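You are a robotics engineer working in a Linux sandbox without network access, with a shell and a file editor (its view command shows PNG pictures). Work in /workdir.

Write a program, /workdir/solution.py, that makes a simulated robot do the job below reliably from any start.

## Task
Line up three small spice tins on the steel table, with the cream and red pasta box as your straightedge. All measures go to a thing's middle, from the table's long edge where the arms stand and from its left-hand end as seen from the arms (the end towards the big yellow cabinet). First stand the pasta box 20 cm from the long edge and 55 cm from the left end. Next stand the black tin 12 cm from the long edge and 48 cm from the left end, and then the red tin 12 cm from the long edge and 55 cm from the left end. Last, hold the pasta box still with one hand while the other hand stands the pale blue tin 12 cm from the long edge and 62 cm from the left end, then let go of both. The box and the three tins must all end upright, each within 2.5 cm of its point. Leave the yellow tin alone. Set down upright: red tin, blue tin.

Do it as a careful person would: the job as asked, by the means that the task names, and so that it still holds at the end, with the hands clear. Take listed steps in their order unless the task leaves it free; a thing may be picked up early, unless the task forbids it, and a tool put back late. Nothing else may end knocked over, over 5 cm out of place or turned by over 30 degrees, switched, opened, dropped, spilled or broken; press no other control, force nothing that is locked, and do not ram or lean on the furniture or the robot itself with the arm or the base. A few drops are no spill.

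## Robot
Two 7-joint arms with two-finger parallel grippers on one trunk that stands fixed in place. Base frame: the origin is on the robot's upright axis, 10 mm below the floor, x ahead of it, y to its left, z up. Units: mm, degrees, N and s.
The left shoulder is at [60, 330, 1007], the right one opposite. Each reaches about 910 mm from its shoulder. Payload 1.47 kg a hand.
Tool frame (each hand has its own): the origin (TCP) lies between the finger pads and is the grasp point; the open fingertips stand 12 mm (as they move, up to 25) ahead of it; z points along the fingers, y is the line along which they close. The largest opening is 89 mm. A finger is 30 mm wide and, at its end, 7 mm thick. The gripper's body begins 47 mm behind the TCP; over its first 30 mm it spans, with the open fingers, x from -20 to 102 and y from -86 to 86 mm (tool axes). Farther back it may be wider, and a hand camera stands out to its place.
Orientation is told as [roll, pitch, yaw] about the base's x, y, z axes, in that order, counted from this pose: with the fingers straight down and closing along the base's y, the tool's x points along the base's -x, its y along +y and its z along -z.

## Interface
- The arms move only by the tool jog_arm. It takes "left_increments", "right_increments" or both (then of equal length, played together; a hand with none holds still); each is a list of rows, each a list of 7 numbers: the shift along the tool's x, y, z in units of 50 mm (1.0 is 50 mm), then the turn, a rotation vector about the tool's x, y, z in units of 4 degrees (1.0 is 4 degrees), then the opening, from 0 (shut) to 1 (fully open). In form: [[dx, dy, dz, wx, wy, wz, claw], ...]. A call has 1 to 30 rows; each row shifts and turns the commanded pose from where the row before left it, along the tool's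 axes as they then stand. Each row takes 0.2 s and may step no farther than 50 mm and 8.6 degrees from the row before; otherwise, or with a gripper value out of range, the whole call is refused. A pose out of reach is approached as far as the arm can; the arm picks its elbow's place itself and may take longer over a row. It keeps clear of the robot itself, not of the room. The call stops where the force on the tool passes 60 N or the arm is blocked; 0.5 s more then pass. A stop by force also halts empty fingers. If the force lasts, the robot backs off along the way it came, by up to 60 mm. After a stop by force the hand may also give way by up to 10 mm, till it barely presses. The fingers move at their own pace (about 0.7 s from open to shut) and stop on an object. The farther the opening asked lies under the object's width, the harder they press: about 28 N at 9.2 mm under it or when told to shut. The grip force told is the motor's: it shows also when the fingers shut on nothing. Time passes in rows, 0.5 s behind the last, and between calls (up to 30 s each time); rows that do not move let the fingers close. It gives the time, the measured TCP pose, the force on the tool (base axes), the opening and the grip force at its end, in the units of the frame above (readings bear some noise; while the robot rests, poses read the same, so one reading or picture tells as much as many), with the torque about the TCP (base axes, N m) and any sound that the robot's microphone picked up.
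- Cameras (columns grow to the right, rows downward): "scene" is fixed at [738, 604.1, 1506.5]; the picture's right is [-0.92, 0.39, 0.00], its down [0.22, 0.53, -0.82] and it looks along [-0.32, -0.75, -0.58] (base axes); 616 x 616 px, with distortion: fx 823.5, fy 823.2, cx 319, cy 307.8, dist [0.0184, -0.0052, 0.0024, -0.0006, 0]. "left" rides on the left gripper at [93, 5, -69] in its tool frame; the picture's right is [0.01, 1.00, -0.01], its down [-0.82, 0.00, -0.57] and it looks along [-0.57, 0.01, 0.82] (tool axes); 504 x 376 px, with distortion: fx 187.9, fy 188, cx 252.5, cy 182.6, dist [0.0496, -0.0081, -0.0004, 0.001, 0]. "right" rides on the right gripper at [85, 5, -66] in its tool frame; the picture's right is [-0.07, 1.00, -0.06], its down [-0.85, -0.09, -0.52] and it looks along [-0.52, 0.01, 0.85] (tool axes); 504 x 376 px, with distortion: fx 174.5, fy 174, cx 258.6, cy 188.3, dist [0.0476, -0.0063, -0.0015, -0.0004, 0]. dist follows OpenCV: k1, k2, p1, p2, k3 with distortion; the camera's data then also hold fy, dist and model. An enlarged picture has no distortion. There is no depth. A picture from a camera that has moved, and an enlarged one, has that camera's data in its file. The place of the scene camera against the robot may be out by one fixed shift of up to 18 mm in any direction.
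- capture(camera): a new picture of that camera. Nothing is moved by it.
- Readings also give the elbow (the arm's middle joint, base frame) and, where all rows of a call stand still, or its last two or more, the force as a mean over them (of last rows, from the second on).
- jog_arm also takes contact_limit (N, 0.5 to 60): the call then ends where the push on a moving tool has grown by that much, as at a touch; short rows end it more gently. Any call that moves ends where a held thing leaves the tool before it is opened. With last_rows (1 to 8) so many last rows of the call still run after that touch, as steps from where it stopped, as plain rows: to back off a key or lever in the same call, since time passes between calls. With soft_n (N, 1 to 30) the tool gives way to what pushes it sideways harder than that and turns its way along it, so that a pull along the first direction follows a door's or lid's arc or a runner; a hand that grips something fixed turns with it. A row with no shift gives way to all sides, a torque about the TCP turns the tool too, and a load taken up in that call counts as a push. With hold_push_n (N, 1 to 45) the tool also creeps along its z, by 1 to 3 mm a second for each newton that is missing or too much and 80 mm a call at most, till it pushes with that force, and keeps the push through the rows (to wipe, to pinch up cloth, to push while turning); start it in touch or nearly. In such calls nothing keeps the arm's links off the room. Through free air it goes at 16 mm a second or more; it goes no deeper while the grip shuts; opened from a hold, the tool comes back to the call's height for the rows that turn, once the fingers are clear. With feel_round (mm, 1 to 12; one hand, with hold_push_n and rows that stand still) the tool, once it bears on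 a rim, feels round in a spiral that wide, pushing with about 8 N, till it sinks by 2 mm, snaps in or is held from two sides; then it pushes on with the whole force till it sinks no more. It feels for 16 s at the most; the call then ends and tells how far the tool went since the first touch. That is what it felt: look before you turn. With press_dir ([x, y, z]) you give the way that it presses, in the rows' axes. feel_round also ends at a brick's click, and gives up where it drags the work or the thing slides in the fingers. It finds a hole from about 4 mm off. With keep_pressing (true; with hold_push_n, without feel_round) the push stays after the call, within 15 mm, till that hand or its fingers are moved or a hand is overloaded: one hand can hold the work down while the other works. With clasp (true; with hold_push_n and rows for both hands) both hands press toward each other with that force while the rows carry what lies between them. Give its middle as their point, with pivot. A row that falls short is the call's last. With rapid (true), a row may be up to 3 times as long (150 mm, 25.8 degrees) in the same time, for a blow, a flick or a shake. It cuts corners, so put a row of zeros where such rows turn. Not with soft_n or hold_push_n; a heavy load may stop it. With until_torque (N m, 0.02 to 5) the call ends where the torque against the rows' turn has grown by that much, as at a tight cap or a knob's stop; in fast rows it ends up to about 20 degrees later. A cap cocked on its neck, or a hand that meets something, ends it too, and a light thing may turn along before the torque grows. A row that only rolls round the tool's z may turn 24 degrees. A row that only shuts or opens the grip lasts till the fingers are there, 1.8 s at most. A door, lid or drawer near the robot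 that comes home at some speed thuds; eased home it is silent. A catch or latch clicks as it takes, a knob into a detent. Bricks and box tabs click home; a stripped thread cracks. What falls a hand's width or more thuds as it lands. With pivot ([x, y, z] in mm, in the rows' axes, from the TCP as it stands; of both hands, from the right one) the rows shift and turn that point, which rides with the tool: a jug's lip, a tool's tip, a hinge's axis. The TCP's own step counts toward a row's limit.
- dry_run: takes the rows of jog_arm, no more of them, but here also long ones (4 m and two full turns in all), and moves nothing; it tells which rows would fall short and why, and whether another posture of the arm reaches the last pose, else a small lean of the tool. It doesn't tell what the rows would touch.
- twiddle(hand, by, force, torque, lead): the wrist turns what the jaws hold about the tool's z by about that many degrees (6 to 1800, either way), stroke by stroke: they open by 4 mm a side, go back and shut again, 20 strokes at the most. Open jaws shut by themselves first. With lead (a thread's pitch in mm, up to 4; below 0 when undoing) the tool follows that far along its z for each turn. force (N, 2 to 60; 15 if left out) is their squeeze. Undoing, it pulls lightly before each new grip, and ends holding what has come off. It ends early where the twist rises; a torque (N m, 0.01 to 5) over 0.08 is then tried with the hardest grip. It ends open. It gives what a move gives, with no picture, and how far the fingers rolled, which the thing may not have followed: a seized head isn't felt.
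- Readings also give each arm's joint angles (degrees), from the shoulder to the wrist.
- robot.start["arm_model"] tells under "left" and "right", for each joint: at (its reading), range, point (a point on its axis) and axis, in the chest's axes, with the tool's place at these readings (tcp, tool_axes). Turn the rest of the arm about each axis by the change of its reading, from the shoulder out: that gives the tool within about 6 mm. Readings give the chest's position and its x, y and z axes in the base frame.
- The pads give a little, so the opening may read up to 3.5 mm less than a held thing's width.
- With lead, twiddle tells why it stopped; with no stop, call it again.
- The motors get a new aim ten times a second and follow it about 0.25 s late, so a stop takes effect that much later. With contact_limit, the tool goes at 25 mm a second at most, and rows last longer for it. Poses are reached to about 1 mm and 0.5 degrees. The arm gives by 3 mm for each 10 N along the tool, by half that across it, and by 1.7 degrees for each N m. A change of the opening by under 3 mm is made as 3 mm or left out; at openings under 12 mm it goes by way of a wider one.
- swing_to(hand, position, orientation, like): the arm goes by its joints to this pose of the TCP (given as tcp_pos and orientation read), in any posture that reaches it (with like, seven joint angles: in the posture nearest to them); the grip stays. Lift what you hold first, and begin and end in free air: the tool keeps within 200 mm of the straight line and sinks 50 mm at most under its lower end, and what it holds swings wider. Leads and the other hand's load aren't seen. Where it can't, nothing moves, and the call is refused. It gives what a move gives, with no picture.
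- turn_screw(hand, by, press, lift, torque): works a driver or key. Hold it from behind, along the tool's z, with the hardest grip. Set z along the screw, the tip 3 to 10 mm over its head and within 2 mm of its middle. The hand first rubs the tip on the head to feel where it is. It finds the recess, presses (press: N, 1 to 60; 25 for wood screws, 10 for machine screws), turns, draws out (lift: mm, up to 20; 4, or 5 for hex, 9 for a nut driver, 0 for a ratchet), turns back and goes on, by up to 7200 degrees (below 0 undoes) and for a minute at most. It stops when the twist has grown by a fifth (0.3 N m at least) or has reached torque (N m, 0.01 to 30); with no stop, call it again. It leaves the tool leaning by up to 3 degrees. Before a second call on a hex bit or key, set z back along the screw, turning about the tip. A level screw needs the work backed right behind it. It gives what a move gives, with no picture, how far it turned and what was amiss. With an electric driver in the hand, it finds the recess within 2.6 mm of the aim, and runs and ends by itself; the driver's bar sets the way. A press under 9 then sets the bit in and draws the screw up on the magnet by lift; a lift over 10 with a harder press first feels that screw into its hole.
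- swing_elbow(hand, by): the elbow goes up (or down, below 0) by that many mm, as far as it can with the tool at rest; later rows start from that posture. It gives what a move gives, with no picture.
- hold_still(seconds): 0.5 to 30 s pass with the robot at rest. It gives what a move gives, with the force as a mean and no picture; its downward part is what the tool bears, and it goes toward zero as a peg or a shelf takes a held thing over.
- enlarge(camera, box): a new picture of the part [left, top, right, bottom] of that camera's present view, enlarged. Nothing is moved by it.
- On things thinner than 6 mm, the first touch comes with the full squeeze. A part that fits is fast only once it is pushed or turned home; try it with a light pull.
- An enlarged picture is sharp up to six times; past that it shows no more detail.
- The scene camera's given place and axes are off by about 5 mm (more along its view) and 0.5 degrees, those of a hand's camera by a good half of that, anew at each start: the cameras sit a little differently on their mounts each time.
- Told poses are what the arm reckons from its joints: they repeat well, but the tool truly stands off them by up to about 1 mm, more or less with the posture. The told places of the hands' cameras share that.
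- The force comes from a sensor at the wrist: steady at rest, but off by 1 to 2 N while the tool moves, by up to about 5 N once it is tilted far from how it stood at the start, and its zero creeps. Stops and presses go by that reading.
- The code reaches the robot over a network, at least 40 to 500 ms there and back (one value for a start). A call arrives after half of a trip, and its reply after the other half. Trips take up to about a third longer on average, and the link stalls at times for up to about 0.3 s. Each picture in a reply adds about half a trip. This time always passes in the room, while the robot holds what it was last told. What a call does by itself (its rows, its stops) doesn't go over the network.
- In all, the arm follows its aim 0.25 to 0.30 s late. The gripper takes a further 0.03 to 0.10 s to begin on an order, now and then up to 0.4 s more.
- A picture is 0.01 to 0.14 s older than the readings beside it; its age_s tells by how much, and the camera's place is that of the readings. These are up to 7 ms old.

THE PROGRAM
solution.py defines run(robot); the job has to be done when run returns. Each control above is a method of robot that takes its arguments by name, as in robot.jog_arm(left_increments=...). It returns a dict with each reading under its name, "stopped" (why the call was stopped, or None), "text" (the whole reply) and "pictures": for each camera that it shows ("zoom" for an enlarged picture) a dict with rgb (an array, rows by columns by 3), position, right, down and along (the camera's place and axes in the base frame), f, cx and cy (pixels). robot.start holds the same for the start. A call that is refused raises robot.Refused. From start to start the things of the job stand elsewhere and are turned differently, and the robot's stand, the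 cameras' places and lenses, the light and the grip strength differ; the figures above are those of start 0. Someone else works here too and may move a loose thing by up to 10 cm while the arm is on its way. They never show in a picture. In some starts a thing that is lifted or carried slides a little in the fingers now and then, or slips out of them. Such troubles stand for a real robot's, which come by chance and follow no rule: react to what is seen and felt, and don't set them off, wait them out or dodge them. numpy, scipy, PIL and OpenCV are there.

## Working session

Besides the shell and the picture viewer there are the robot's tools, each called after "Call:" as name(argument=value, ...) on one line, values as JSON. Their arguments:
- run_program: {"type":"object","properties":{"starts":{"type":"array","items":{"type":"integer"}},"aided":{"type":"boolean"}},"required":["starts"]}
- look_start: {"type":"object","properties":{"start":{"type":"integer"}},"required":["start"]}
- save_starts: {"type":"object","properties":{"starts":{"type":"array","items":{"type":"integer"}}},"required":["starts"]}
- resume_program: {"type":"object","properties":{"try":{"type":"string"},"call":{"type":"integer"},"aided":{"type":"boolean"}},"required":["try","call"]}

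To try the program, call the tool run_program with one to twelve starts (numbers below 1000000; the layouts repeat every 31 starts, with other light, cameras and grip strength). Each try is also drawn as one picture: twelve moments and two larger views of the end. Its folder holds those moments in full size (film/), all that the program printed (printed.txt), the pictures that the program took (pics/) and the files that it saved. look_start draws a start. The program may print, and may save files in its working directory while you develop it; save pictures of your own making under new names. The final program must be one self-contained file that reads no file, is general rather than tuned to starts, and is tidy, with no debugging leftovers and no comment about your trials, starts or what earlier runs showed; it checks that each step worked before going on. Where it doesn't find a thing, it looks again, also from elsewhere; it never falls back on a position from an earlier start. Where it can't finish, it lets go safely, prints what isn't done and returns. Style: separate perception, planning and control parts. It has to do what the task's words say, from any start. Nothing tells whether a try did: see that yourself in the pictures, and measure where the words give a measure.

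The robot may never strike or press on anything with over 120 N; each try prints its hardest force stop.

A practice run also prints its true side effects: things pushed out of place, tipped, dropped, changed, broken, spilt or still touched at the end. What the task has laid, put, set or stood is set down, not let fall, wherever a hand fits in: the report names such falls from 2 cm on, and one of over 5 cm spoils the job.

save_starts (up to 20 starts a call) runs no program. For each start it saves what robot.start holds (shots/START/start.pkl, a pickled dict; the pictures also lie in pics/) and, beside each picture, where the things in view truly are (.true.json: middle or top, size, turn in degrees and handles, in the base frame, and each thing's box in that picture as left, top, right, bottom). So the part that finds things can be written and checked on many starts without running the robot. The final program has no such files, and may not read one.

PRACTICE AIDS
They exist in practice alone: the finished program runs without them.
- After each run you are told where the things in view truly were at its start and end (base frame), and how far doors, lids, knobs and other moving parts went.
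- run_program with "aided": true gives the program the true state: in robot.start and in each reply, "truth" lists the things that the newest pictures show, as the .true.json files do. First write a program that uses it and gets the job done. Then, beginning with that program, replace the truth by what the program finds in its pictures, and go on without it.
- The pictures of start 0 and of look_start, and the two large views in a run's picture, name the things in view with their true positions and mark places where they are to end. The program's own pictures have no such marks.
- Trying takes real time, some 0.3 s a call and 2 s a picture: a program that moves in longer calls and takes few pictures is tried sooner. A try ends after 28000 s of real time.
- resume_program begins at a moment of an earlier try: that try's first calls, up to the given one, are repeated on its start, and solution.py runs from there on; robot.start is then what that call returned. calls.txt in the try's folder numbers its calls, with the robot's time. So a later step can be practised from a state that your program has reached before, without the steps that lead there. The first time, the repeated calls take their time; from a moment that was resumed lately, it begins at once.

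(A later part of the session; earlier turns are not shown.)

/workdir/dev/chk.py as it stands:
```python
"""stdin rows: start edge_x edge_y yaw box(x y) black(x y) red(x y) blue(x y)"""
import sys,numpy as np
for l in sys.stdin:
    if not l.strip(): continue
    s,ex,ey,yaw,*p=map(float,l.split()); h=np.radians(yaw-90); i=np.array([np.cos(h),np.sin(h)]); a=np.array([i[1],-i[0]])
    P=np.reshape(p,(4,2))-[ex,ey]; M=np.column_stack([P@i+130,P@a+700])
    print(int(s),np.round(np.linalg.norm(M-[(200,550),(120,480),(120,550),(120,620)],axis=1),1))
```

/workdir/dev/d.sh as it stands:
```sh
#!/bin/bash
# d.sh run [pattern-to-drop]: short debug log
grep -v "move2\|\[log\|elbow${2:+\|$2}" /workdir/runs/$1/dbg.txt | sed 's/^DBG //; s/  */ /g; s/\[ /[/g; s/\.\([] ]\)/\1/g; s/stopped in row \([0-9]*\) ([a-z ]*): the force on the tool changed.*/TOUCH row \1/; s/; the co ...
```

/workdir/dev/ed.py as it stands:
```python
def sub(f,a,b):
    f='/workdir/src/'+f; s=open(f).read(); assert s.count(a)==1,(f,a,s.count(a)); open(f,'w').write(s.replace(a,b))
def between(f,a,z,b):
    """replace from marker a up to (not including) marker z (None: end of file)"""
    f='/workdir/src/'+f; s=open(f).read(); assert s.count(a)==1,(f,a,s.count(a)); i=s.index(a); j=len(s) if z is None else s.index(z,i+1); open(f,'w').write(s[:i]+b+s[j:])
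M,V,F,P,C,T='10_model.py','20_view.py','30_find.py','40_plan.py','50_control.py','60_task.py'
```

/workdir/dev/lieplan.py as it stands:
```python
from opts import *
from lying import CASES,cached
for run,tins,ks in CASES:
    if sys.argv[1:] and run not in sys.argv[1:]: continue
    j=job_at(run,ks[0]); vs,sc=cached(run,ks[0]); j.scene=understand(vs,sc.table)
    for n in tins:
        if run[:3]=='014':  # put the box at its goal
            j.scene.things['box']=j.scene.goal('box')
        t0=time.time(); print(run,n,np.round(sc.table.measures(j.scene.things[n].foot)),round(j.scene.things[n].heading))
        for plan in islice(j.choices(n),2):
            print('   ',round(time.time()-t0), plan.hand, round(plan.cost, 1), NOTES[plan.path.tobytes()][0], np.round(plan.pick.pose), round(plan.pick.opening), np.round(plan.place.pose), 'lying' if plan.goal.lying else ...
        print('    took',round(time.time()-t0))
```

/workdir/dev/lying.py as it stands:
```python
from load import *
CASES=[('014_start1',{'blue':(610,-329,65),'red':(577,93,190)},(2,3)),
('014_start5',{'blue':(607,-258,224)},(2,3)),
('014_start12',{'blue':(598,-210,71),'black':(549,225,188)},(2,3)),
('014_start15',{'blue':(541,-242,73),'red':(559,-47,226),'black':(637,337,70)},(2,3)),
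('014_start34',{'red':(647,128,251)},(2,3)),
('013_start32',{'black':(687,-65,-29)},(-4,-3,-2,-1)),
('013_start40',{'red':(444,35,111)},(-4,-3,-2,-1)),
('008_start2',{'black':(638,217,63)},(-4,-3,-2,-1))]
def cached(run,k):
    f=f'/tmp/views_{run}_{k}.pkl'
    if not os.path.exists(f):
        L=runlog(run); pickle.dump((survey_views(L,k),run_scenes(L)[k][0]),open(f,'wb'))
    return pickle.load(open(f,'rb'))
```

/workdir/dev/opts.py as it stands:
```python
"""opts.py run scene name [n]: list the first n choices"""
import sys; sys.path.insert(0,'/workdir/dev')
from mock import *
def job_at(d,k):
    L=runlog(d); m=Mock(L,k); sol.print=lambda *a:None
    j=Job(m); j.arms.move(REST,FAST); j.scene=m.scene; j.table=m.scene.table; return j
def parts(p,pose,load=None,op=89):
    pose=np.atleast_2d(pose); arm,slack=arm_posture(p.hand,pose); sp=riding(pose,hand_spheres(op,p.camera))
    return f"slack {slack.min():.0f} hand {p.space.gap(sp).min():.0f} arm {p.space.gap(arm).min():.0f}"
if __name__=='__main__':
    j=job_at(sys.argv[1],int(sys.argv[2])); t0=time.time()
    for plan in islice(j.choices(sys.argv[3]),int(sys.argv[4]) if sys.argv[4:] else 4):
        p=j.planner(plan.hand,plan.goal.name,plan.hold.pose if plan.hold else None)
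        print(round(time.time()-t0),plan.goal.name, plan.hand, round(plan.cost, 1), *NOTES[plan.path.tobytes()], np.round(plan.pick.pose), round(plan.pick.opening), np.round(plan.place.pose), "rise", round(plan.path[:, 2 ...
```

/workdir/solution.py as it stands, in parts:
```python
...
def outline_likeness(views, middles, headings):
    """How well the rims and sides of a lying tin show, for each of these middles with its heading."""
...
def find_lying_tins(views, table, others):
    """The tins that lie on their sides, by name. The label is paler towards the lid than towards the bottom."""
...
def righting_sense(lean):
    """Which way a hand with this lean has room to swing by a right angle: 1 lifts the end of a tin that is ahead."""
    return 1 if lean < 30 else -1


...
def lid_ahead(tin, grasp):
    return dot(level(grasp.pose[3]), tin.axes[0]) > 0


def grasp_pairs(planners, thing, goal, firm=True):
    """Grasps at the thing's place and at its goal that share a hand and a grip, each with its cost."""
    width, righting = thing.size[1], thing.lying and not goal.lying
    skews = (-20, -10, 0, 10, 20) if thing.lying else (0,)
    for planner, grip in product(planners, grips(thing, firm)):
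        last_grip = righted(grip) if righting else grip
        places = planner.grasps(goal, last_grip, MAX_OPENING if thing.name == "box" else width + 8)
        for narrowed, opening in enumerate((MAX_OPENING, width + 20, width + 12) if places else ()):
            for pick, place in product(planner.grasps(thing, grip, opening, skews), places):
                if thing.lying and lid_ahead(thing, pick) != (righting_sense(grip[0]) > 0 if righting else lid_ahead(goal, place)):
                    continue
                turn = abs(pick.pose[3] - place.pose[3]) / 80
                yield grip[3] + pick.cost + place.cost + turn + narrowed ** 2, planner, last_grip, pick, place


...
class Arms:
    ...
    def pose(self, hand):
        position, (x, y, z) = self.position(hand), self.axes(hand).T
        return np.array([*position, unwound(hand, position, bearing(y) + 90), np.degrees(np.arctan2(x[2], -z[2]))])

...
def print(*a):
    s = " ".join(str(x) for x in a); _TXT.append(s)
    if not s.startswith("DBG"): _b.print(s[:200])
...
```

```bash
cd /workdir && ls runs/020_start79; python3 dev/chk.py <<'E'
72 587 -269 86 668 -125 593 -49 588 -119 583 -189
73 539 -190 91 608 -30 526 29 527 -41 529 -115
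74 573 -247 93 635 -93 553 -30 557 -99 560 -168
75 575 -311 88 649 -163 572 -94 569 -164 570 -230
76 568 -238 90 637 -87 561 -18 558 -88 560 -156
77 581 -262 89 652 -112 573 -43 574 -111 572 -181
79 500 -348 83 585 -208 516 -131 507 -199 502 -268
80 591 -321 87 671 -184 595 -102 591 -173 587 -242
81 592 -312 84 676 -168 603 -92 597 -161 590 -230
42 539 -189 91 605 -38 524 27 526 -42 526 -112
43 573 -247 93 637 -94 553 -28 558 -99 560 -168
46 581 -262 89 654 -115 574 -44 573 -115 573 -184
E
W=175 dev/d.sh 020_start79 'confirm\|strain' | awk '/plan blue/{f=1} f' | grep -B5 -A2 "fell short"; W=175 dev/d.sh 020_start79 | grep "plan\|Look\|dry\|refused"; echo; W=175 dev/d.sh 020_start72 | grep "plan\|Look\|dry\|refused\|confirm box"
```

```text
calls.txt
dbg.pkl
dbg.txt
film
film.png
pics
printed.txt
solution.py
72 [1.  0.6 0.6 0.6]
73 [9.  1.2 1.  5. ]
74 [0.5 2.6 2.2 1.2]
75 [1.3 3.3 3.5 2.3]
76 [1.4 3.  0.  2.8]
77 [2.  2.2 0.9 0.9]
79 [2.8 2.7 1.7 2.3]
80 [9.4 2.8 3.2 2.3]
81 [2.5 2.1 1.1 1.5]
42 [1.4 4.  2.8 3.2]
43 [2.  1.5 3.1 1.2]
46 [1.8 2.3 3.2 2.2]
move 657.3 left [385 26 1260 15 53] [-0.5 -0.7 -0.6 0.2 0.2] [0.9, 0.0, 0.7] 88.4 0.0 [20 -22 36 104 -38 77 75] 
move 660.0 left [377 -119 1227 5 61] [-1.2 -0.2 0.1 -0.2 -0.2] [0.7, 0.3, 0.8] 88.4 0.1 [34 0 42 95 -61 79 90] 
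move 661.5 left [381 -223 1130 1 64] [-1.6 21.1 31.3 0 -0 ] [0.8, 0.3, 1.1] 88.4 0.1 [42 17 43 89 -77 83 99] 
fingers 662.9 right 89.0 88.9 0.1 [1.3, -0.4, 0.0] [0.05, 0.15, 0.16] 
move 665.5 right [580 -254 1143 83 48] [0.7 0.3 0.4 -0.1 -0 ] [1.3, -0.3, 0.0] 88.9 0.1 [17 7 -31 92 51 90 -101] 
Looking again: the left hand fell short
move 668.8 left [383 -84 1233 1 58] [-0.3 0.4 -0.1 -0 0.1] [0.3, 0.1, 1.2] 88.4 0.1 [30 -11 37 103 -51 68 81] 
move 670.5 left [400 52 1268 5 53] [-0.2 -0.3 -0.8 0.1 -0 ] [0.7, 0.2, 0.9] 88.4 0.0 [31 -29 20 113 -36 65 63] 
plan box left 22.0 [6.3 2.2 1.2 6.3] offset 32 depth 60 [707 215 1038 -97 88] 89 [470 -178 1038 -97 88] rise 30
plan box right 2.5 [2 0.9 1 0.5] offset 0 depth 38 [465 -212 1064 83 0] 89 [587 -209 1064 83 0] rise 30
plan black right 5.1 [2.6 0.3 1.4 2.5] offset 0 depth 29 [572 100 934 -37 47] 89 [513 -129 934 -22 47] rise 40
plan red right 10.6 [8.8 0.5 7.2 1.7] offset 0 depth 29 [503 -7 935 120 -25] 89 [507 -198 935 120 -25] rise 30
plan blue right 14.9 [1.7 0.6 0.4 0.5] offset 0 depth 29 [554 -344 934 52 47] 89 [446 -355 934 53 47] rise 30
plan blue left 9.4 [8.7 0.4 7 0.7] offset 0 depth 29 [444 -351 933 -15 65] 89 [495 -269 933 0 65] rise 30 hold [581 -255 1078 83 48]
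Looking again: the pale blue tin was held up on its way and set down
plan blue left 9.1 [8.6 0.5 7 0.5] offset 0 depth 29 [455 -308 933 0 65] 89 [495 -269 933 0 65] rise 30 hold [580 -254 1079 83 48]
Looking again: the left hand fell short
plan blue left 10.4 [9.9 0.6 8.1 0.5] offset 0 depth 29 [455 -307 933 -8 65] 89 [495 -268 933 -8 65] rise 30 hold [578 -254 1078 83 48]
dry left hand would fall short: row 16 (row 16: the arm would meet the other arm; short by 5.0 mm and 0.0 degrees; another posture of the arm reaches the last pose) [3, 6, 10,
plan blue left 15.7 [14.7 4.1 8.1 1 ] offset 0 depth 29 [456 -306 933 -38 65] 68 [495 -268 933 -8 65] rise 30 hold [578 -254 1078 83 48]
Looking again: the pale blue tin is not where it was
plan blue left 10.2 [9.3 0.6 7.4 0.9] offset 0 depth 29 [437 -380 933 -23 65] 89 [495 -268 933 -8 65] rise 30 hold [577 -258 1071 82 30]

plan box right 6.1 [5.2 1.5 0.9 0.8] offset 31 depth 38 [749 31 1049 86 88] 89 [665 -159 1049 86 88] rise 30
confirm box [1.5 -1.4 0 ] [0.2 -0.8 -0 ] 0.1 1.0
Looking again: the pasta box slipped out of the fingers
plan box right 5.5 [4.8 0.7 0.7 0.7] offset 36 depth 48 [725 -8 1040 85 78] 89 [665 -164 1040 86 78] rise 30
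confirm box [1.8 -1.8 0 ] [-0 -0.9 -0.2] -0.1 1.0
plan black left 4.8 [2.7 0.4 1.1 2 ] offset 0 depth 29 [701 210 928 52 47] 89 [589 -50 928 8 47] rise 30
Looking again: the black tin was held up on its way and set down
plan black left 4.6 [3.3 0.5 2.6 1.3] offset 0 depth 29 [678 77 929 30 23] 89 [591 -50 929 38 23] rise 30
plan red right 9.5 [7.4 1.1 4.8 2.1] offset 0 depth 29 [562 60 929 -112 -25] 89 [586 -120 929 -135 -25] rise 30
plan blue right 5.7 [4.9 0.4 4.2 0.8] offset 0 depth 29 [656 -313 929 75 29] 89 [583 -191 929 82 29] rise 30 hold [671 -77 1029 -94 66]
confirm box [-0.3 0.6 0 ] [-0.3 -0.3 -2.2] 0.6 0.6
Looking again: the pasta box is not where it was
plan blue right 5.7 [4.8 0.4 4.1 0.8] offset 0 depth 29 [657 -313 929 75 29] 89 [583 -191 929 82 29] rise 30 hold [671 -77 1030 -94 66]
confirm box [-1.1 0.3 0 ] [-0.5 -0.2 -1.5] -0.1 0.88
Looking again: something has been moved
plan blue right 5.8 [4.9 0.4 4.2 0.8] offset 0 depth 29 [658 -312 929 75 29] 89 [583 -191 929 82 29] rise 30 hold [670 -77 1030 -94 66]
confirm box [-0.5 -0.3 0 ] [-0.3 0.1 -3.8] -0.3 0.95
```

Call:
run_program(starts=[93,94,95,96,97,98,99,100,101,102,103,104])

```text
start 93: the program ran to its end; ended at 515 s after 293 calls; force stops 0; side effects: none; picture: runs/021_start93/film.png
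truly, at the start (base frame, mm): pasta box middle [617.0, 168.0, 1008.0], turned 87.0 degrees; sorting table edge top [563.0, -302.0, 910.0], turned 87.0 degrees; pepper tin middle [545.0, 215.0, 941.0], turned 106.0 degrees; chilli powder tin middle [505.0, 84.0, 941.0], turned 77.0 degrees; aniseed tin middle [513.0, -307.0, 941.0], turned -78.0 degrees; passata bottle middle [502.0, -458.0, 1020.0], turned -123.0 degrees
truly, at the end (base frame, mm): pasta box middle [644.0, -157.0, 1008.0], turned 87.0 degrees; sorting table edge top [563.0, -302.0, 910.0], turned 87.0 degrees; pepper tin middle [567.0, -84.0, 941.0], turned 98.0 degrees; chilli powder tin middle [564.0, -152.0, 941.0], turned 40.0 degrees; aniseed tin middle [560.0, -222.0, 941.0], turned 5.0 degrees; passata bottle middle [502.0, -458.0, 1020.0], turned -123.0 degrees
Looking again: the pale blue tin was held up on its way and set down

start 94: the program ran to its end; ended at 656 s after 396 calls; force stops 0; side effects: none; picture: runs/021_start94/film.png
truly, at the start (base frame, mm): pasta box middle [679.0, 36.0, 992.0], turned 84.0 degrees; sorting table edge top [572.0, -336.0, 899.0], turned 84.0 degrees; pepper tin middle [654.0, 176.0, 930.0], turned 157.0 degrees; chilli powder tin middle [515.0, 22.0, 930.0], turned -28.0 degrees; aniseed tin middle [576.0, -332.0, 930.0], turned -44.0 degrees
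truly, at the end (base frame, mm): pasta box middle [658.0, -195.0, 992.0], turned 84.0 degrees; sorting table edge top [572.0, -336.0, 899.0], turned 84.0 degrees; pepper tin middle [580.0, -112.0, 930.0], turned 134.0 degrees; chilli powder tin middle [577.0, -186.0, 930.0], turned -47.0 degrees; aniseed tin middle [573.0, -255.0, 930.0], turned -44.0 degrees
Looking again: the pasta box was held up on its way and set down
Looking again: the pasta box was held up on its way and set down
Looking again: the pasta box was held up on its way and set down
Looking again: the pasta box was held up on its way and set down

start 95: the program ran to its end; ended at 491 s after 273 calls; force stops 0; side effects: none; picture: runs/021_start95/film.png
truly, at the start (base frame, mm): pasta box middle [619.0, 158.0, 990.0], turned 88.0 degrees; sorting table edge top [563.0, -242.0, 900.0], turned 88.0 degrees; pepper tin middle [513.0, 203.0, 931.0], turned 35.0 degrees; chilli powder tin middle [485.0, 118.0, 931.0], turned -79.0 degrees; aniseed tin middle [501.0, -313.0, 931.0], turned -74.0 degrees; passata bottle middle [542.0, 399.0, 1010.0], turned 160.0 degrees; vinegar bottle middle [606.0, -437.0, 1020.0], turned 38.0 degrees
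truly, at the end (base frame, mm): pasta box middle [640.0, -99.0, 990.0], turned 88.0 degrees; sorting table edge top [563.0, -242.0, 900.0], turned 88.0 degrees; pepper tin middle [562.0, -25.0, 931.0], turned 6.0 degrees; chilli powder tin middle [559.0, -94.0, 931.0], turned -91.0 degrees; aniseed tin middle [556.0, -163.0, 931.0], turned -51.0 degrees; passata bottle middle [542.0, 399.0, 1010.0], turned 160.0 degrees; vinegar bottle middle [606.0, -437.0, 1020.0], turned 38.0 degrees; plum tomato middle [536.0, -596.0, 935.0], turned 130.0 degrees
Looking again: the pasta box was held up on its way and set down

start 96: the program ran to its end; ended at 522 s after 296 calls; force stops 0; side effects: none; picture: runs/021_start96/film.png
truly, at the start (base frame, mm): pasta box middle [736.0, 279.0, 990.0], turned 92.0 degrees; sorting table edge top [632.0, -239.0, 899.0], turned 92.0 degrees; pepper tin middle [606.0, 325.0, 930.0], turned -19.0 degrees; chilli powder tin middle [531.0, 173.0, 930.0], turned 158.0 degrees; aniseed tin middle [658.0, -232.0, 930.0], turned -76.0 degrees
truly, at the end (base frame, mm): pasta box middle [700.0, -88.0, 990.0], turned 92.0 degrees; sorting table edge top [632.0, -239.0, 899.0], turned 92.0 degrees; pepper tin middle [616.0, -23.0, 930.0], turned -35.0 degrees; chilli powder tin middle [620.0, -90.0, 930.0], turned 135.0 degrees; aniseed tin middle [621.0, -162.0, 930.0], turned -53.0 degrees; passata bottle middle [634.0, -401.0, 1009.0], turned -51.0 degrees
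Looking again: the pasta box slipped out of the fingers
Looking again: the red tin is not where it was

start 97: the program ran to its end; ended at 652 s after 320 calls; force stops 0; side effects: none; picture: runs/021_start97/film.png
truly, at the start (base frame, mm): pasta box middle [782.0, 198.0, 998.0], turned 95.0 degrees; sorting table edge top [598.0, -214.0, 902.0], turned 95.0 degrees; pepper tin middle [632.0, 330.0, 933.0], turned -75.0 degrees; chilli powder tin middle [535.0, 134.0, 933.0], turned -15.0 degrees; aniseed tin middle [705.0, -209.0, 933.0], turned 120.0 degrees; vinegar bottle middle [655.0, 213.0, 1022.0], turned 162.0 degrees; passata bottle middle [556.0, -318.0, 1012.0], turned 121.0 degrees
truly, at the end (base frame, mm): pasta box middle [654.0, -50.0, 998.0], turned 94.0 degrees; sorting table edge top [598.0, -214.0, 902.0], turned 95.0 degrees; pepper tin middle [572.0, 4.0, 933.0], turned 0.0 degrees; chilli powder tin middle [576.0, -67.0, 933.0], turned -15.0 degrees; aniseed tin middle [582.0, -136.0, 933.0], turned 99.0 degrees; passata bottle middle [556.0, -318.0, 1012.0], turned 121.0 degrees
Looking again: the pasta box was held up on its way and set down

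start 98: the program ran to its end; ended at 433 s after 240 calls; force stops 0; side effects: none; picture: runs/021_start98/film.png
truly, at the start (base frame, mm): pasta box middle [674.0, 187.0, 980.0], turned 87.0 degrees; sorting table edge top [570.0, -296.0, 892.0], turned 87.0 degrees; pepper tin middle [564.0, 243.0, 923.0], turned -173.0 degrees; chilli powder tin middle [536.0, 159.0, 923.0], turned 166.0 degrees; aniseed tin middle [532.0, -295.0, 923.0], turned -146.0 degrees
truly, at the end (base frame, mm): pasta box middle [646.0, -152.0, 980.0], turned 87.0 degrees; sorting table edge top [570.0, -296.0, 892.0], turned 87.0 degrees; pepper tin middle [570.0, -77.0, 923.0], turned 165.0 degrees; chilli powder tin middle [567.0, -146.0, 923.0], turned 114.0 degrees; aniseed tin middle [563.0, -216.0, 923.0], turned -145.0 degrees

start 99: the program ran to its end; ended at 588 s after 298 calls; force stops 0; side effects: none; picture: runs/021_start99/film.png
truly, at the start (base frame, mm): pasta box middle [778.0, 190.0, 1003.0], turned 87.0 degrees; sorting table edge top [612.0, -257.0, 903.0], turned 87.0 degrees; pepper tin middle [617.0, 124.0, 934.0], turned -48.0 degrees; chilli powder tin middle [527.0, 75.0, 934.0], turned -9.0 degrees; aniseed tin middle [668.0, -243.0, 934.0], turned 109.0 degrees; passata bottle middle [581.0, 339.0, 1013.0], turned -68.0 degrees; vinegar bottle middle [528.0, -425.0, 1023.0], turned 78.0 degrees
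truly, at the end (base frame, mm): pasta box middle [690.0, -112.0, 1003.0], turned 86.0 degrees; sorting table edge top [612.0, -257.0, 903.0], turned 87.0 degrees; pepper tin middle [617.0, -39.0, 934.0], turned -57.0 degrees; chilli powder tin middle [612.0, -108.0, 934.0], turned -28.0 degrees; aniseed tin middle [610.0, -177.0, 934.0], turned 117.0 degrees; vinegar bottle middle [528.0, -425.0, 1023.0], turned 78.0 degrees; passata bottle middle [581.0, 339.0, 1013.0], turned -68.0 degrees
Looking again: the red tin is not where it was

start 100: the program ran to its end; ended at 554 s after 316 calls; force stops 0; side effects: none; picture: runs/021_start100/film.png
truly, at the start (base frame, mm): pasta box middle [765.0, 109.0, 992.0], turned 84.0 degrees; sorting table edge top [593.0, -271.0, 896.0], turned 84.0 degrees; pepper tin middle [669.0, 131.0, 927.0], turned 59.0 degrees; chilli powder tin middle [521.0, 55.0, 927.0], turned 31.0 degrees; aniseed tin middle [615.0, -389.0, 927.0], turned -143.0 degrees
truly, at the end (base frame, mm): pasta box middle [677.0, -128.0, 992.0], turned 84.0 degrees; sorting table edge top [593.0, -271.0, 896.0], turned 84.0 degrees; pepper tin middle [605.0, -52.0, 927.0], turned 60.0 degrees; chilli powder tin middle [598.0, -123.0, 927.0], turned -16.0 degrees; aniseed tin middle [591.0, -192.0, 927.0], turned -88.0 degrees
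Looking again: the pasta box was held up on its way and set down

start 101: the program ran to its end; ended at 385 s after 221 calls; force stops 0; side effects: none; picture: runs/021_start101/film.png
truly, at the start (base frame, mm): pasta box middle [723.0, 141.0, 994.0], turned 91.0 degrees; sorting table edge top [615.0, -198.0, 900.0], turned 91.0 degrees; pepper tin middle [621.0, 162.0, 931.0], turned 44.0 degrees; chilli powder tin middle [527.0, 108.0, 931.0], turned 178.0 degrees; aniseed tin middle [647.0, -304.0, 931.0], turned -135.0 degrees
truly, at the end (base frame, mm): pasta box middle [682.0, -48.0, 994.0], turned 91.0 degrees; sorting table edge top [615.0, -198.0, 900.0], turned 91.0 degrees; pepper tin middle [603.0, 23.0, 931.0], turned 18.0 degrees; chilli powder tin middle [601.0, -49.0, 931.0], turned -167.0 degrees; aniseed tin middle [602.0, -119.0, 931.0], turned -125.0 degrees

start 102: the program ran to its end; ended at 443 s after 256 calls; force stops 0; side effects: none; picture: runs/021_start102/film.png
truly, at the start (base frame, mm): pasta box middle [685.0, 147.0, 988.0], turned 90.0 degrees; sorting table edge top [533.0, -298.0, 900.0], turned 90.0 degrees; pepper tin middle [528.0, 166.0, 931.0], turned -83.0 degrees; chilli powder tin middle [468.0, 55.0, 931.0], turned -43.0 degrees; aniseed tin middle [600.0, -350.0, 931.0], turned 70.0 degrees; passata bottle middle [606.0, 335.0, 1010.0], turned -99.0 degrees; pine nut tin middle [712.0, -68.0, 931.0], turned 90.0 degrees
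truly, at the end (base frame, mm): pasta box middle [601.0, -147.0, 988.0], turned 90.0 degrees; sorting table edge top [533.0, -298.0, 900.0], turned 90.0 degrees; pepper tin middle [525.0, -79.0, 931.0], turned -83.0 degrees; chilli powder tin middle [522.0, -147.0, 931.0], turned -38.0 degrees; aniseed tin middle [524.0, -216.0, 931.0], turned 93.0 degrees; passata bottle middle [606.0, 335.0, 1010.0], turned -99.0 degrees
Looking again: the red tin is not where it was

start 103: the program ran to its end; ended at 404 s after 228 calls; force stops 0; side effects: none; picture: runs/021_start103/film.png
truly, at the start (base frame, mm): pasta box middle [752.0, 64.0, 990.0], turned 86.0 degrees; sorting table edge top [587.0, -269.0, 892.0], turned 86.0 degrees; pepper tin middle [705.0, 212.0, 922.0], turned 151.0 degrees; chilli powder tin middle [563.0, 61.0, 922.0], turned -97.0 degrees; aniseed tin middle [657.0, -310.0, 922.0], turned 33.0 degrees
truly, at the end (base frame, mm): pasta box middle [665.0, -128.0, 990.0], turned 86.0 degrees; sorting table edge top [587.0, -269.0, 892.0], turned 86.0 degrees; pepper tin middle [590.0, -50.0, 922.0], turned 152.0 degrees; chilli powder tin middle [587.0, -119.0, 922.0], turned -119.0 degrees; aniseed tin middle [582.0, -187.0, 922.0], turned 43.0 degrees

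start 104: the program ran to its end; ended at 397 s after 236 calls; force stops 0; side effects: none; picture: runs/021_start104/film.png
truly, at the start (base frame, mm): pasta box middle [652.0, 226.0, 1001.0], turned 91.0 degrees; sorting table edge top [539.0, -189.0, 909.0], turned 91.0 degrees; pepper tin middle [580.0, 349.0, 940.0], turned 42.0 degrees; chilli powder tin middle [499.0, 140.0, 940.0], turned 124.0 degrees; aniseed tin middle [628.0, -175.0, 940.0], turned 99.0 degrees; passata bottle middle [573.0, -349.0, 1019.0], turned -179.0 degrees
truly, at the end (base frame, mm): pasta box middle [607.0, -40.0, 1001.0], turned 92.0 degrees; sorting table edge top [539.0, -189.0, 909.0], turned 91.0 degrees; pepper tin middle [524.0, 28.0, 940.0], turned 19.0 degrees; chilli powder tin middle [526.0, -42.0, 940.0], turned 117.0 degrees; aniseed tin middle [529.0, -115.0, 940.0], turned 152.0 degrees; passata bottle middle [573.0, -349.0, 1019.0], turned -179.0 degrees; plum tomato middle [533.0, -544.0, 943.0], turned 133.0 degrees
```

```bash
cd /workdir && python3 dev/chk.py <<'E'
93 563 -302 87 644 -157 567 -84 564 -152 560 -222
94 572 -336 84 658 -195 580 -112 577 -186 573 -255
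95 563 -242 88 640 -99 562 -25 559 -94 556 -163
96 632 -239 92 700 -88 616 -23 620 -90 621 -162
97 598 -214 95 654 -50 572 4 576 -67 582 -136
98 570 -296 87 646 -152 570 -77 567 -146 563 -216
99 612 -257 87 690 -112 617 -39 612 -108 610 -177
100 593 -271 84 677 -128 605 -52 598 -123 591 -192
101 615 -198 91 682 -48 603 23 601 -49 602 -119
102 533 -298 90 601 -147 525 -79 522 -147 524 -216
103 587 -269 86 665 -128 590 -50 587 -119 582 -187
104 539 -189 91 607 -40 524 28 526 -42 529 -115
E
W=165 dev/d.sh 021_start94 'confirm' | awk '/plan black/{exit} 1' | grep "plan\|Look\|strain\|TOUCH\|fingers" | cut -c1-150
```

```text
93 [3.4 3.3 3.2 2.8]
94 [1.1 6.5 0.8 2.6]
95 [4.8 3.5 2.4 1.3]
96 [3.5 3.9 3.3 3.2]
97 [8.5 3.1 1.9 1.2]
98 [2.8 2.  0.9 1.3]
99 [1.2 4.1 2.5 3.8]
100 [1.7 1.3 2.3 1.7]
101 [1.3 2.2 1.6 1.8]
102 [2.2 2.2 1.4 2.2]
103 [4.4 2.6 0.6 1.6]
104 [2.3 3.  2.8 6. ]
plan box right 5.5 [4.6 0.7 1.1 0.9] offset 32 depth 48 [677 -2 1035 83 78] 89 [655 -230 1035 84 78] rise 30
fingers 54.7 right 43.1 52.9 26.0 [-1.0, -0.7, 1.1] [-0.12, 0.1, 0.06] 
move 58.0 right [665 -77 1065 83 78] [11.4 73.2 1.3 0.2 0.2] [-1.8, -2.9, 3.5] 53.3 27.2 [1 30 14 88 82 64 -114] TOUCH row 2
strain 0 24 [-0.3 0.7 0.6]
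move 59.1 right [665 -77 1065 83 78] [10.7 72.1 1.2 0.3 0.1] [-1.8, -2.6, 4.0] 53.3 26.9 [1 30 14 88 81 65 -114] TOUCH row 2
strain 0 24 [0 0.7 1.1]
move 60.4 right [665 -77 1065 83 78] [10.1 71 1.5 0.2 0.1] [-1.6, -2.0, 3.4] 53.3 25.9 [0 30 14 88 82 65 -115] TOUCH row 2
strain 1 24 [0.6 0.6 0.5]
move 61.5 right [664 -87 1065 83 78] [11.2 79.2 1.2 0.3 0.1] [-1.2, -2.1, 3.9] 52.9 26.0 [0 30 14 88 82 65 -115] TOUCH row 2
strain 1 24 [0.6 0.2 1 ]
move 62.7 right [664 -87 1065 83 78] [11.2 78.4 1 0.4 0.3] [0.8, 0.2, 2.1] 52.9 25.6 [0 30 14 88 82 65 -115] TOUCH row 2
strain 1 24 [3.1 -1.6 -0.8]
move 65.7 right [677 -2 1027 83 78] [0.6 -1.8 39.6 -0.2 0 ] [0.2, -2.4, 1.9] 52.9 25.1 [1 30 14 88 81 64 -114] TOUCH row 4
fingers 67.1 right 89.0 88.8 0.1 [-0.1, -0.7, 0.9] [-0.12, 0.06, 0.03] 
Looking again: the pasta box was held up on its way and set down
plan box right 5.4 [4.5 0.7 1.1 0.9] offset 32 depth 48 [678 -12 1035 83 78] 89 [655 -230 1035 84 78] rise 30
fingers 124.6 right 43.1 52.9 26.1 [-0.5, -0.9, 1.4] [-0.04, 0.05, 0.08] 
move 127.8 right [667 -87 1065 85 78] [10.3 74.2 0.5 -2.5 0 ] [-0.5, -1.4, 1.1] 52.9 27.2 [25 31 -21 88 95 77 -115] TOUCH row 2
strain 0 23 [0 -0.2 -0.5]
move 130.1 right [667 -87 1065 85 78] [7.9 44 -0.5 -1.1 0.3] [0.0, -2.3, 1.3] 52.9 27.1 [22 30 -21 89 93 81 -116] TOUCH row 8
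strain 3 23 [-0.8 -0.8 -0.3]
strain 11 23 [0.7 -0.1 -3.4]
move 137.1 right [664 -106 1027 85 78] [0.5 -0.3 37.3 0.1 0 ] [0.1, -1.0, 0.7] 52.9 26.2 [16 28 -22 91 89 88 -118] TOUCH row 4
fingers 138.5 right 89.0 88.8 0.1 [0.0, -0.3, 0.9] [-0.13, 0.05, 0.04] 
Looking again: the pasta box was held up on its way and set down
plan box right 5.0 [4.5 0.7 1.1 0.5] offset 32 depth 48 [665 -115 1035 85 78] 89 [655 -230 1035 84 78] rise 30
fingers 193.9 right 43.2 52.9 26.9 [-0.7, -0.6, 1.4] [-0.16, 0.07, -0.02] 
strain 8 12 [0.2 0 0 ]
move 202.3 right [655 -230 1065 84 78] [1.8 12.2 0.6 0.2 0 ] [-0.2, -1.8, 1.3] 52.9 26.7 [-10 27 -3 91 77 91 -119] TOUCH row 7
strain 11 12 [-1.4 0 2.7]
move 205.4 right [656 -211 1027 84 78] [-1 0.7 38.1 -0.1 0.4] [0.1, -0.2, 1.3] 52.9 27.2 [-10 26 -3 92 78 90 -119] TOUCH row 4
fingers 206.8 right 89.0 88.8 0.0 [-0.2, -0.5, 1.1] [-0.15, 0.05, 0.01] 
Looking again: the pasta box was held up on its way and set down
plan box right 3.8 [3.7 1.3 1.2 0.1] offset 0 depth 30 [660 -169 1056 84 18] 89 [658 -196 1056 84 18] rise 30
fingers 259.7 right 42.7 52.9 26.4 [-0.2, -0.5, 0.1] [0.05, 0.03, 0.04] 
move 263.8 right [658 -196 1086 84 18] [0.2 6.1 2.7 -0.3 -0.1] [0.5, -0.5, -1.1] 52.9 27.3 [31 30 -39 64 36 90 -87] TOUCH row 7
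strain 2 3 [0 -0.3 1.5]
move 265.1 right [658 -196 1086 84 18] [-0.3 5 3.1 -0.3 0.4] [0.5, 0.3, -0.2] 52.9 27.1 [31 30 -39 65 36 90 -87] TOUCH row 3
strain 2 3 [0.8 -0.2 2.4]
move 268.5 right [659 -178 1048 84 18] [0.4 -4.4 40.8 -0 -0.3] [0.3, -0.7, -1.5] 52.9 27.2 [31 30 -38 64 36 90 -86] TOUCH row 6
fingers 269.9 right 89.0 88.8 0.1 [0.2, -0.4, -0.1] [0.07, 0.03, 0.02] 
Looking again: the pasta box was held up on its way and set down
plan box right 3.8 [3.7 1.3 1.2 0.1] offset 0 depth 30 [660 -178 1057 84 18] 89 [658 -196 1057 84 18] rise 30
fingers 331.0 right 43.2 52.9 26.3 [-0.6, -0.9, 0.6] [0.04, 0.11, 0.02] 
strain 2 2 [0.3 0 0 ]
move 340.8 right [658 -196 1049 84 18] [-0.4 -1.4 7.9 -0.2 0.2] [0.5, -0.3, -1.7] 52.9 26.5 [24 26 -26 73 29 82 -86] TOUCH row 25
fingers 342.2 right 89.0 88.8 0.1 [0.2, -0.2, -0.2] [0.06, 0.05, 0.02] 
```

```bash
cd /workdir && cp -r src /tmp/src_021 && cat > dev/final.py <<'E'
"""src/*.py without the debug lines -> solution.py"""
import glob,re
out=[]
for line in ''.join(open(f).read() for f in sorted(glob.glob('/workdir/src/*.py'))).split('\n'):
    if 'DBG' not in line: out.append(line)
open('/workdir/solution.py','w').write('\n'.join(out).rstrip('\n')+'\n')
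E
python3 dev/final.py && python3 -m py_compile solution.py && wc solution.py && grep -n "DBG\|NOTES\|open(\|pickle\|print(" solution.py; grep -h DBG src/*.py | cut -c1-90; (python3 -m pyflakes solution.py || true) 2>&1 | head; awk 'length>130{print FILENAME": "FNR": "length}' solution.py; python3 - <<'E'
import ast,re
s=open('/workdir/solution.py').read(); t=ast.parse(s)
names=[n.name for n in ast.walk(t) if isinstance(n,(ast.FunctionDef,ast.ClassDef))]+[x.id for n in t.body if isinstance(n,ast.Assign) for x in ast.walk(n.targets[0]) if isinstance(x,ast.Name)]+[a.asname or a.name for n in t.body if isinstance(n,(ast.Import,ast.ImportFrom)) for a in n.names]
print('unused:',[n for n in names if len(re.findall(r'\b'+n+r'\b',s))<2])
E
```

```text
 1592  9560 78971 solution.py
1347:                print("Looking again:", trouble)
1590:        print("Stopped:", trouble)
1592:        print(f"Not done: the {LABELS[name]} was not seen standing at its place.")
NOTES = {}  # DBG
        else: print("DBG odd tin", name, np.round(tin.foot), len(showing))
        print("DBG confirm", thing.name, np.round(lid - thing.foot, 1), round(likeness, 2)
    print("DBG confirm box", np.round(box.foot - thing.foot, 1), np.round(box.size - thing
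    NOTES[path.tobytes()] = (np.round([cost, pick.cost, place.cost, path_cost], 1), "offse
                NOTES[path.tobytes()] = ("TURN", angle, "skew", round(wrap(pick.pose[3] - 
        DBG(hand, picture, self.state)
            print("DBG refused", control, refusal)
        if "fall short" in text: print("DBG dry", text[:400].replace("\n", " "), [int(np.s
            for hand, aim in aims.items(): print("DBG move" + "2" * (len(aims) > 1), self.
            print("DBG elbow unwind", self.state["t"], hand, np.round(joints), np.round(se
            print("DBG elbow", self.state["t"], hand, np.round(drift), np.round(arm_postur
        print("DBG fingers", self.state["t"], hand, round(opening, 1), self.opening(hand),
        print("DBG scene", np.round(self.table.corner, 1), round(self.table.heading, 2), *
        DBG("scene", None, dict(table=vars(self.table), things={n: vars(t) for n, t in sel
        print("DBG plan", plan.goal.name, plan.hand, round(plan.cost, 1), *NOTES[plan.path
            print("DBG strain", at, len(path) - 1, np.round(arms.force(hand) - hanging, 1)
        arms.view(hand)  # DBG
python3.13: No module named pyflakes
solution.py: 1033: 131
unused: []
```

```bash
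cd /workdir/dev && python3 - <<'E'
from ed import *
s=open('/workdir/src/'+P).read()
a='''                if thing.lying and lid_ahead(thing, pick) != (righting_sense(grip[0]) > 0 if righting else lid_ahead(goal, place)):
                    continue
                turn = abs(pick.pose[3] - place.pose[3]) / 80
                yield grip[3] + pick.cost + place.cost + turn + narrowed ** 2, planner, last_grip, pick, place
'''
if a in s:
    sub(P,a,'''                wanted_ahead = righting_sense(grip[0]) > 0 if righting else lid_ahead(goal, place)
                if not thing.lying or lid_ahead(thing, pick) == wanted_ahead:
                    turn = abs(pick.pose[3] - place.pose[3]) / 80
                    yield grip[3] + pick.cost + place.cost + turn + narrowed ** 2, planner, last_grip, pick, place
''')
E
python3 - <<'E'
from lying import *
vs,sc=cached('013_start40',-1)
print('no candidates ->',outline_likeness(vs,np.zeros((0,3)),np.zeros(0)).shape,'| no other things ->',list(find_lying_tins(vs,sc.table,[])))
E
python3 lieplan.py 013_start40 | cut -c1-150; cd /workdir && python3 dev/final.py && python3 -m py_compile solution.py && grep -n "#" solution.py | grep -v "=====" | cut -c1-140
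```

```text
no candidates -> (0,) | no other things -> ['red']
17:# Where each thing's middle is to stand: (from the long edge, from the left end).
28:# Geometry of the robot
29:#
30:# A hand's pose is [x, y, z, heading, lean]. The fingers always close along a level line.
31:# Heading is the compass direction of the hand's camera side; lean swings the fingers
32:# from straight down towards that side.
140:# Perception
233:            # A shadow's slope is the same over a wide patch, so its median there cancels it.
613:THIN_RIM_HEIGHT = 150.0  # up to here a crate may have rims too thin to be made out
752:        # A wall that faces up is better lit than an upright one.
799:        # A slanting view takes a slight error in the lid's height for a shift along its line of sight.
808:# Planning
813:PATH_PER_COST = 300.0  # mm of free way that weigh as much as one unit of a grasp's cost
815:PAD_MIDDLE = 4.0  # ahead of the TCP
871:    landings: np.ndarray = None  # where along the path it can be set down early; None if it is never lifted
872:    hold: Grasp = None  # how the other hand holds the box meanwhile, if it does
956:        # The arm picks its elbow's place itself, so it is given a wider berth than the hand.
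1141:            # The box may stay askew or turn in line with the fingers: there has to be room for both.
1176:# Control
1179:FAST, NEAR, CARRYING, FEELING = (40, 7), (8, 2), (5, 3), (1.5, 1)  # mm and degrees per row
1254:        # The last row stands still, so that the arm has settled when it is read.
1301:# The task
1304:# Poses above everything on the table from which the hand cameras look it over.
1311:# Shifts of all stations, for looking again from elsewhere.
1315:WELL_PLACED, STILL_PLACED = (14, 7), (18, 25)  # mm and degrees off the goal
1316:SQUEEZE = 12.0  # how far under a thing's width the fingers are told to shut
1317:AWKWARD = 20.0  # the cost of a transfer from which a stopover is weighed against it
1328:        self.stood, self.done = set(), set()  # set down at the goal; seen to stand there
1353:    # Looking
1401:    # Choosing
1468:    # Moving
1532:            # The force reading drifts as the hand tilts.Traceback (most recent call last):
  File "/workdir/dev/lieplan.py", line 5, in <module>
    j=job_at(run,ks[0]); vs,sc=cached(run,ks[0]); j.scene=understand(vs,sc.table)
                                                          ~~~~~~~~~~^^^^^^^^^^^^^
  File "/workdir/dev/sol.py", line 782, in understand
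    box = find_box(views, table)
  File "/workdir/dev/sol.py", line 606, in find_box
    tops = [top for height in range(160, 225, 8) for top in cream_tops(views, table, height)]
                                                            ~~~~~~~~~~^^^^^^^^^^^^^^^^^^^^^^
  File "/workdir/dev/sol.py", line 561, in cream_tops
    cream = cream + sample(view.open & (creaminess(view) > 0.5), pixels)
                                        ~~~~~~~~~~^^^^^^
  File "/workdir/dev/sol.py", line 551, in creaminess
    return np.clip(cream, blur(view.burnt_out & ~view.bare, 0.7), 1)
                               ^^^^^^^^^^^^^^
AttributeError: 'View' object has no attribute 'burnt_out'
```

```bash
cd /workdir/dev && rm -f /tmp/views_0*.pkl && python3 lieplan.py 013_start40 | cut -c1-150; cd /workdir && python3 dev/final.py && python3 -m py_compile solution.py && grep -c DBG solution.py; md5sum solution.py
```

```text
013_start40 red [ 39. 364.] 111
    8 right 7.6 [4.1 0.5 1.9 3.4] [440.  43. 933. 111. -19.] 89 [ 518. -159.  938.   53.   71.] up [120. 550.] rise 35 
    10 right 8.1 [4.7 0.4 2.9 3.4] [440.  44. 932. -69.  47.] 89 [ 520. -159.  939. -120.  -43.] up [120. 550.] rise 37 
    took 10
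0
a5c8529b6a4d5dcafb5200522e8a506e  solution.py
```

Call:
run_program(starts=[105,106,107,108,109,110,111,112])

```text
start 105: the program ran to its end; ended at 436 s after 222 calls; force stops 0; side effects: none; picture: runs/022_start105/film.png
truly, at the start (base frame, mm): pasta box middle [647.0, 256.0, 990.0], turned 93.0 degrees; sorting table edge top [573.0, -247.0, 893.0], turned 93.0 degrees; pepper tin middle [504.0, 128.0, 924.0], turned 79.0 degrees; chilli powder tin middle [483.0, 48.0, 924.0], turned -145.0 degrees; aniseed tin middle [641.0, -224.0, 924.0], turned -13.0 degrees
truly, at the end (base frame, mm): pasta box middle [638.0, -93.0, 990.0], turned 93.0 degrees; sorting table edge top [573.0, -247.0, 893.0], turned 93.0 degrees; pepper tin middle [554.0, -28.0, 924.0], turned 49.0 degrees; chilli powder tin middle [557.0, -99.0, 924.0], turned -123.0 degrees; aniseed tin middle [558.0, -171.0, 924.0], turned -11.0 degrees; water bottle middle [681.0, -394.0, 1029.0], turned 91.0 degrees

start 106: the program ran to its end; ended at 478 s after 249 calls; force stops 0; side effects: none; picture: runs/022_start106/film.png
truly, at the start (base frame, mm): pasta box middle [701.0, 94.0, 1001.0], turned 88.0 degrees; sorting table edge top [575.0, -311.0, 900.0], turned 88.0 degrees; pepper tin middle [610.0, 136.0, 931.0], turned -94.0 degrees; chilli powder tin middle [510.0, -61.0, 931.0], turned -97.0 degrees; aniseed tin middle [562.0, -362.0, 931.0], turned -108.0 degrees; water bottle middle [536.0, 280.0, 1040.0], turned -4.0 degrees
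truly, at the end (base frame, mm): pasta box middle [643.0, -164.0, 1001.0], turned 88.0 degrees; sorting table edge top [575.0, -311.0, 900.0], turned 88.0 degrees; pepper tin middle [567.0, -91.0, 931.0], turned -101.0 degrees; chilli powder tin middle [561.0, -154.0, 931.0], turned -89.0 degrees; aniseed tin middle [567.0, -230.0, 931.0], turned -101.0 degrees; water bottle middle [536.0, 280.0, 1040.0], turned -4.0 degrees; milk carton middle [694.0, -490.0, 1004.0], turned -36.0 degrees
Looking again: the hand did not get round the red tin

start 107: the program ran to its end; ended at 428 s after 226 calls; force stops 0; side effects: none; picture: runs/022_start107/film.png
truly, at the start (base frame, mm): pasta box middle [684.0, 156.0, 987.0], turned 90.0 degrees; sorting table edge top [568.0, -238.0, 897.0], turned 90.0 degrees; pepper tin middle [601.0, 144.0, 928.0], turned -80.0 degrees; chilli powder tin middle [531.0, 121.0, 928.0], turned 90.0 degrees; aniseed tin middle [594.0, -306.0, 928.0], turned -71.0 degrees
truly, at the end (base frame, mm): pasta box middle [638.0, -90.0, 987.0], turned 90.0 degrees; sorting table edge top [568.0, -238.0, 897.0], turned 90.0 degrees; pepper tin middle [560.0, -21.0, 928.0], turned -73.0 degrees; chilli powder tin middle [560.0, -88.0, 928.0], turned 90.0 degrees; aniseed tin middle [561.0, -159.0, 928.0], turned -72.0 degrees

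start 108: the program ran to its end; ended at 498 s after 289 calls; force stops 0; side effects: none; picture: runs/022_start108/film.png
truly, at the start (base frame, mm): pasta box middle [622.0, 183.0, 985.0], turned 89.0 degrees; sorting table edge top [581.0, -262.0, 890.0], turned 89.0 degrees; pepper tin middle [529.0, 233.0, 921.0], turned -49.0 degrees; chilli powder tin middle [497.0, 42.0, 921.0], turned -9.0 degrees; aniseed tin middle [534.0, -319.0, 921.0], turned -65.0 degrees
truly, at the end (base frame, mm): pasta box middle [653.0, -117.0, 985.0], turned 89.0 degrees; sorting table edge top [581.0, -262.0, 890.0], turned 89.0 degrees; pepper tin middle [577.0, -43.0, 921.0], turned -75.0 degrees; chilli powder tin middle [573.0, -114.0, 921.0], turned 2.0 degrees; aniseed tin middle [573.0, -182.0, 921.0], turned -65.0 degrees
Looking again: the pasta box was held up on its way and set down
Looking again: the black tin is not where it was

start 109: the program ran to its end; ended at 783 s after 413 calls; force stops 0; side effects: none; picture: runs/022_start109/film.png
truly, at the start (base frame, mm): pasta box middle [771.0, -11.0, 1007.0], turned 84.0 degrees; sorting table edge top [546.0, -342.0, 906.0], turned 84.0 degrees; pepper tin middle [655.0, -7.0, 937.0], turned 24.0 degrees; chilli powder tin middle [572.0, -21.0, 937.0], turned -124.0 degrees; aniseed tin middle [582.0, -479.0, 937.0], turned 119.0 degrees; milk carton middle [629.0, 257.0, 1006.0], turned -106.0 degrees
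truly, at the end (base frame, mm): pasta box middle [633.0, -200.0, 1007.0], turned 84.0 degrees; sorting table edge top [546.0, -342.0, 906.0], turned 84.0 degrees; pepper tin middle [556.0, -120.0, 937.0], turned 4.0 degrees; chilli powder tin middle [550.0, -193.0, 937.0], turned 139.0 degrees; aniseed tin middle [541.0, -267.0, 937.0], turned 68.0 degrees
Looking again: the black tin was held up on its way and set down
Looking again: the red tin slipped out of the fingers
Looking again: the pale blue tin slipped out of the fingers

start 110: the program ran to its end; ended at 2489 s after 1043 calls; force stops 0; side effects: none; picture: runs/022_start110/film.png
truly, at the start (base frame, mm): pasta box middle [704.0, 181.0, 997.0], turned 83.0 degrees; sorting table edge top [500.0, -348.0, 896.0], turned 83.0 degrees; pepper tin middle [575.0, 97.0, 927.0], turned -82.0 degrees; chilli powder tin middle [504.0, -8.0, 927.0], turned -154.0 degrees; aniseed tin middle [558.0, -342.0, 927.0], turned -1.0 degrees; passata bottle middle [640.0, -49.0, 1006.0], turned 32.0 degrees
truly, at the end (base frame, mm): pasta box middle [587.0, -207.0, 997.0], turned 83.0 degrees; sorting table edge top [500.0, -348.0, 896.0], turned 83.0 degrees; pepper tin middle [517.0, -131.0, 927.0], turned -90.0 degrees; chilli powder tin middle [508.0, -200.0, 927.0], turned -154.0 degrees; aniseed tin middle [507.0, -357.0, 927.0], turned 47.0 degrees
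Not done: the pale blue tin was not seen standing at its place.

start 111: the program ran to its end; ended at 465 s after 250 calls; force stops 0; side effects: none; picture: runs/022_start111/film.png
truly, at the start (base frame, mm): pasta box middle [731.0, 43.0, 1002.0], turned 87.0 degrees; sorting table edge top [591.0, -321.0, 905.0], turned 87.0 degrees; pepper tin middle [599.0, 105.0, 936.0], turned -178.0 degrees; chilli powder tin middle [531.0, 35.0, 936.0], turned 88.0 degrees; aniseed tin middle [637.0, -399.0, 936.0], turned -157.0 degrees; coffee brick middle [651.0, 251.0, 976.0], turned 119.0 degrees
truly, at the end (base frame, mm): pasta box middle [668.0, -177.0, 1002.0], turned 86.0 degrees; sorting table edge top [591.0, -321.0, 905.0], turned 87.0 degrees; pepper tin middle [594.0, -102.0, 936.0], turned 166.0 degrees; chilli powder tin middle [589.0, -173.0, 936.0], turned 50.0 degrees; aniseed tin middle [586.0, -243.0, 936.0], turned -142.0 degrees
Looking again: the black tin is not where it was

start 112: the program ran to its end; ended at 487 s after 225 calls; force stops 0; side effects: none; picture: runs/022_start112/film.png
truly, at the start (base frame, mm): pasta box middle [739.0, 108.0, 979.0], turned 84.0 degrees; sorting table edge top [592.0, -312.0, 890.0], turned 84.0 degrees; pepper tin middle [650.0, 191.0, 921.0], turned 31.0 degrees; chilli powder tin middle [556.0, 85.0, 921.0], turned 26.0 degrees; aniseed tin middle [649.0, -383.0, 921.0], turned -29.0 degrees
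truly, at the end (base frame, mm): pasta box middle [678.0, -169.0, 979.0], turned 84.0 degrees; sorting table edge top [592.0, -312.0, 890.0], turned 84.0 degrees; pepper tin middle [605.0, -95.0, 921.0], turned -15.0 degrees; chilli powder tin middle [599.0, -163.0, 921.0], turned -20.0 degrees; aniseed tin middle [591.0, -232.0, 921.0], turned -6.0 degrees
```

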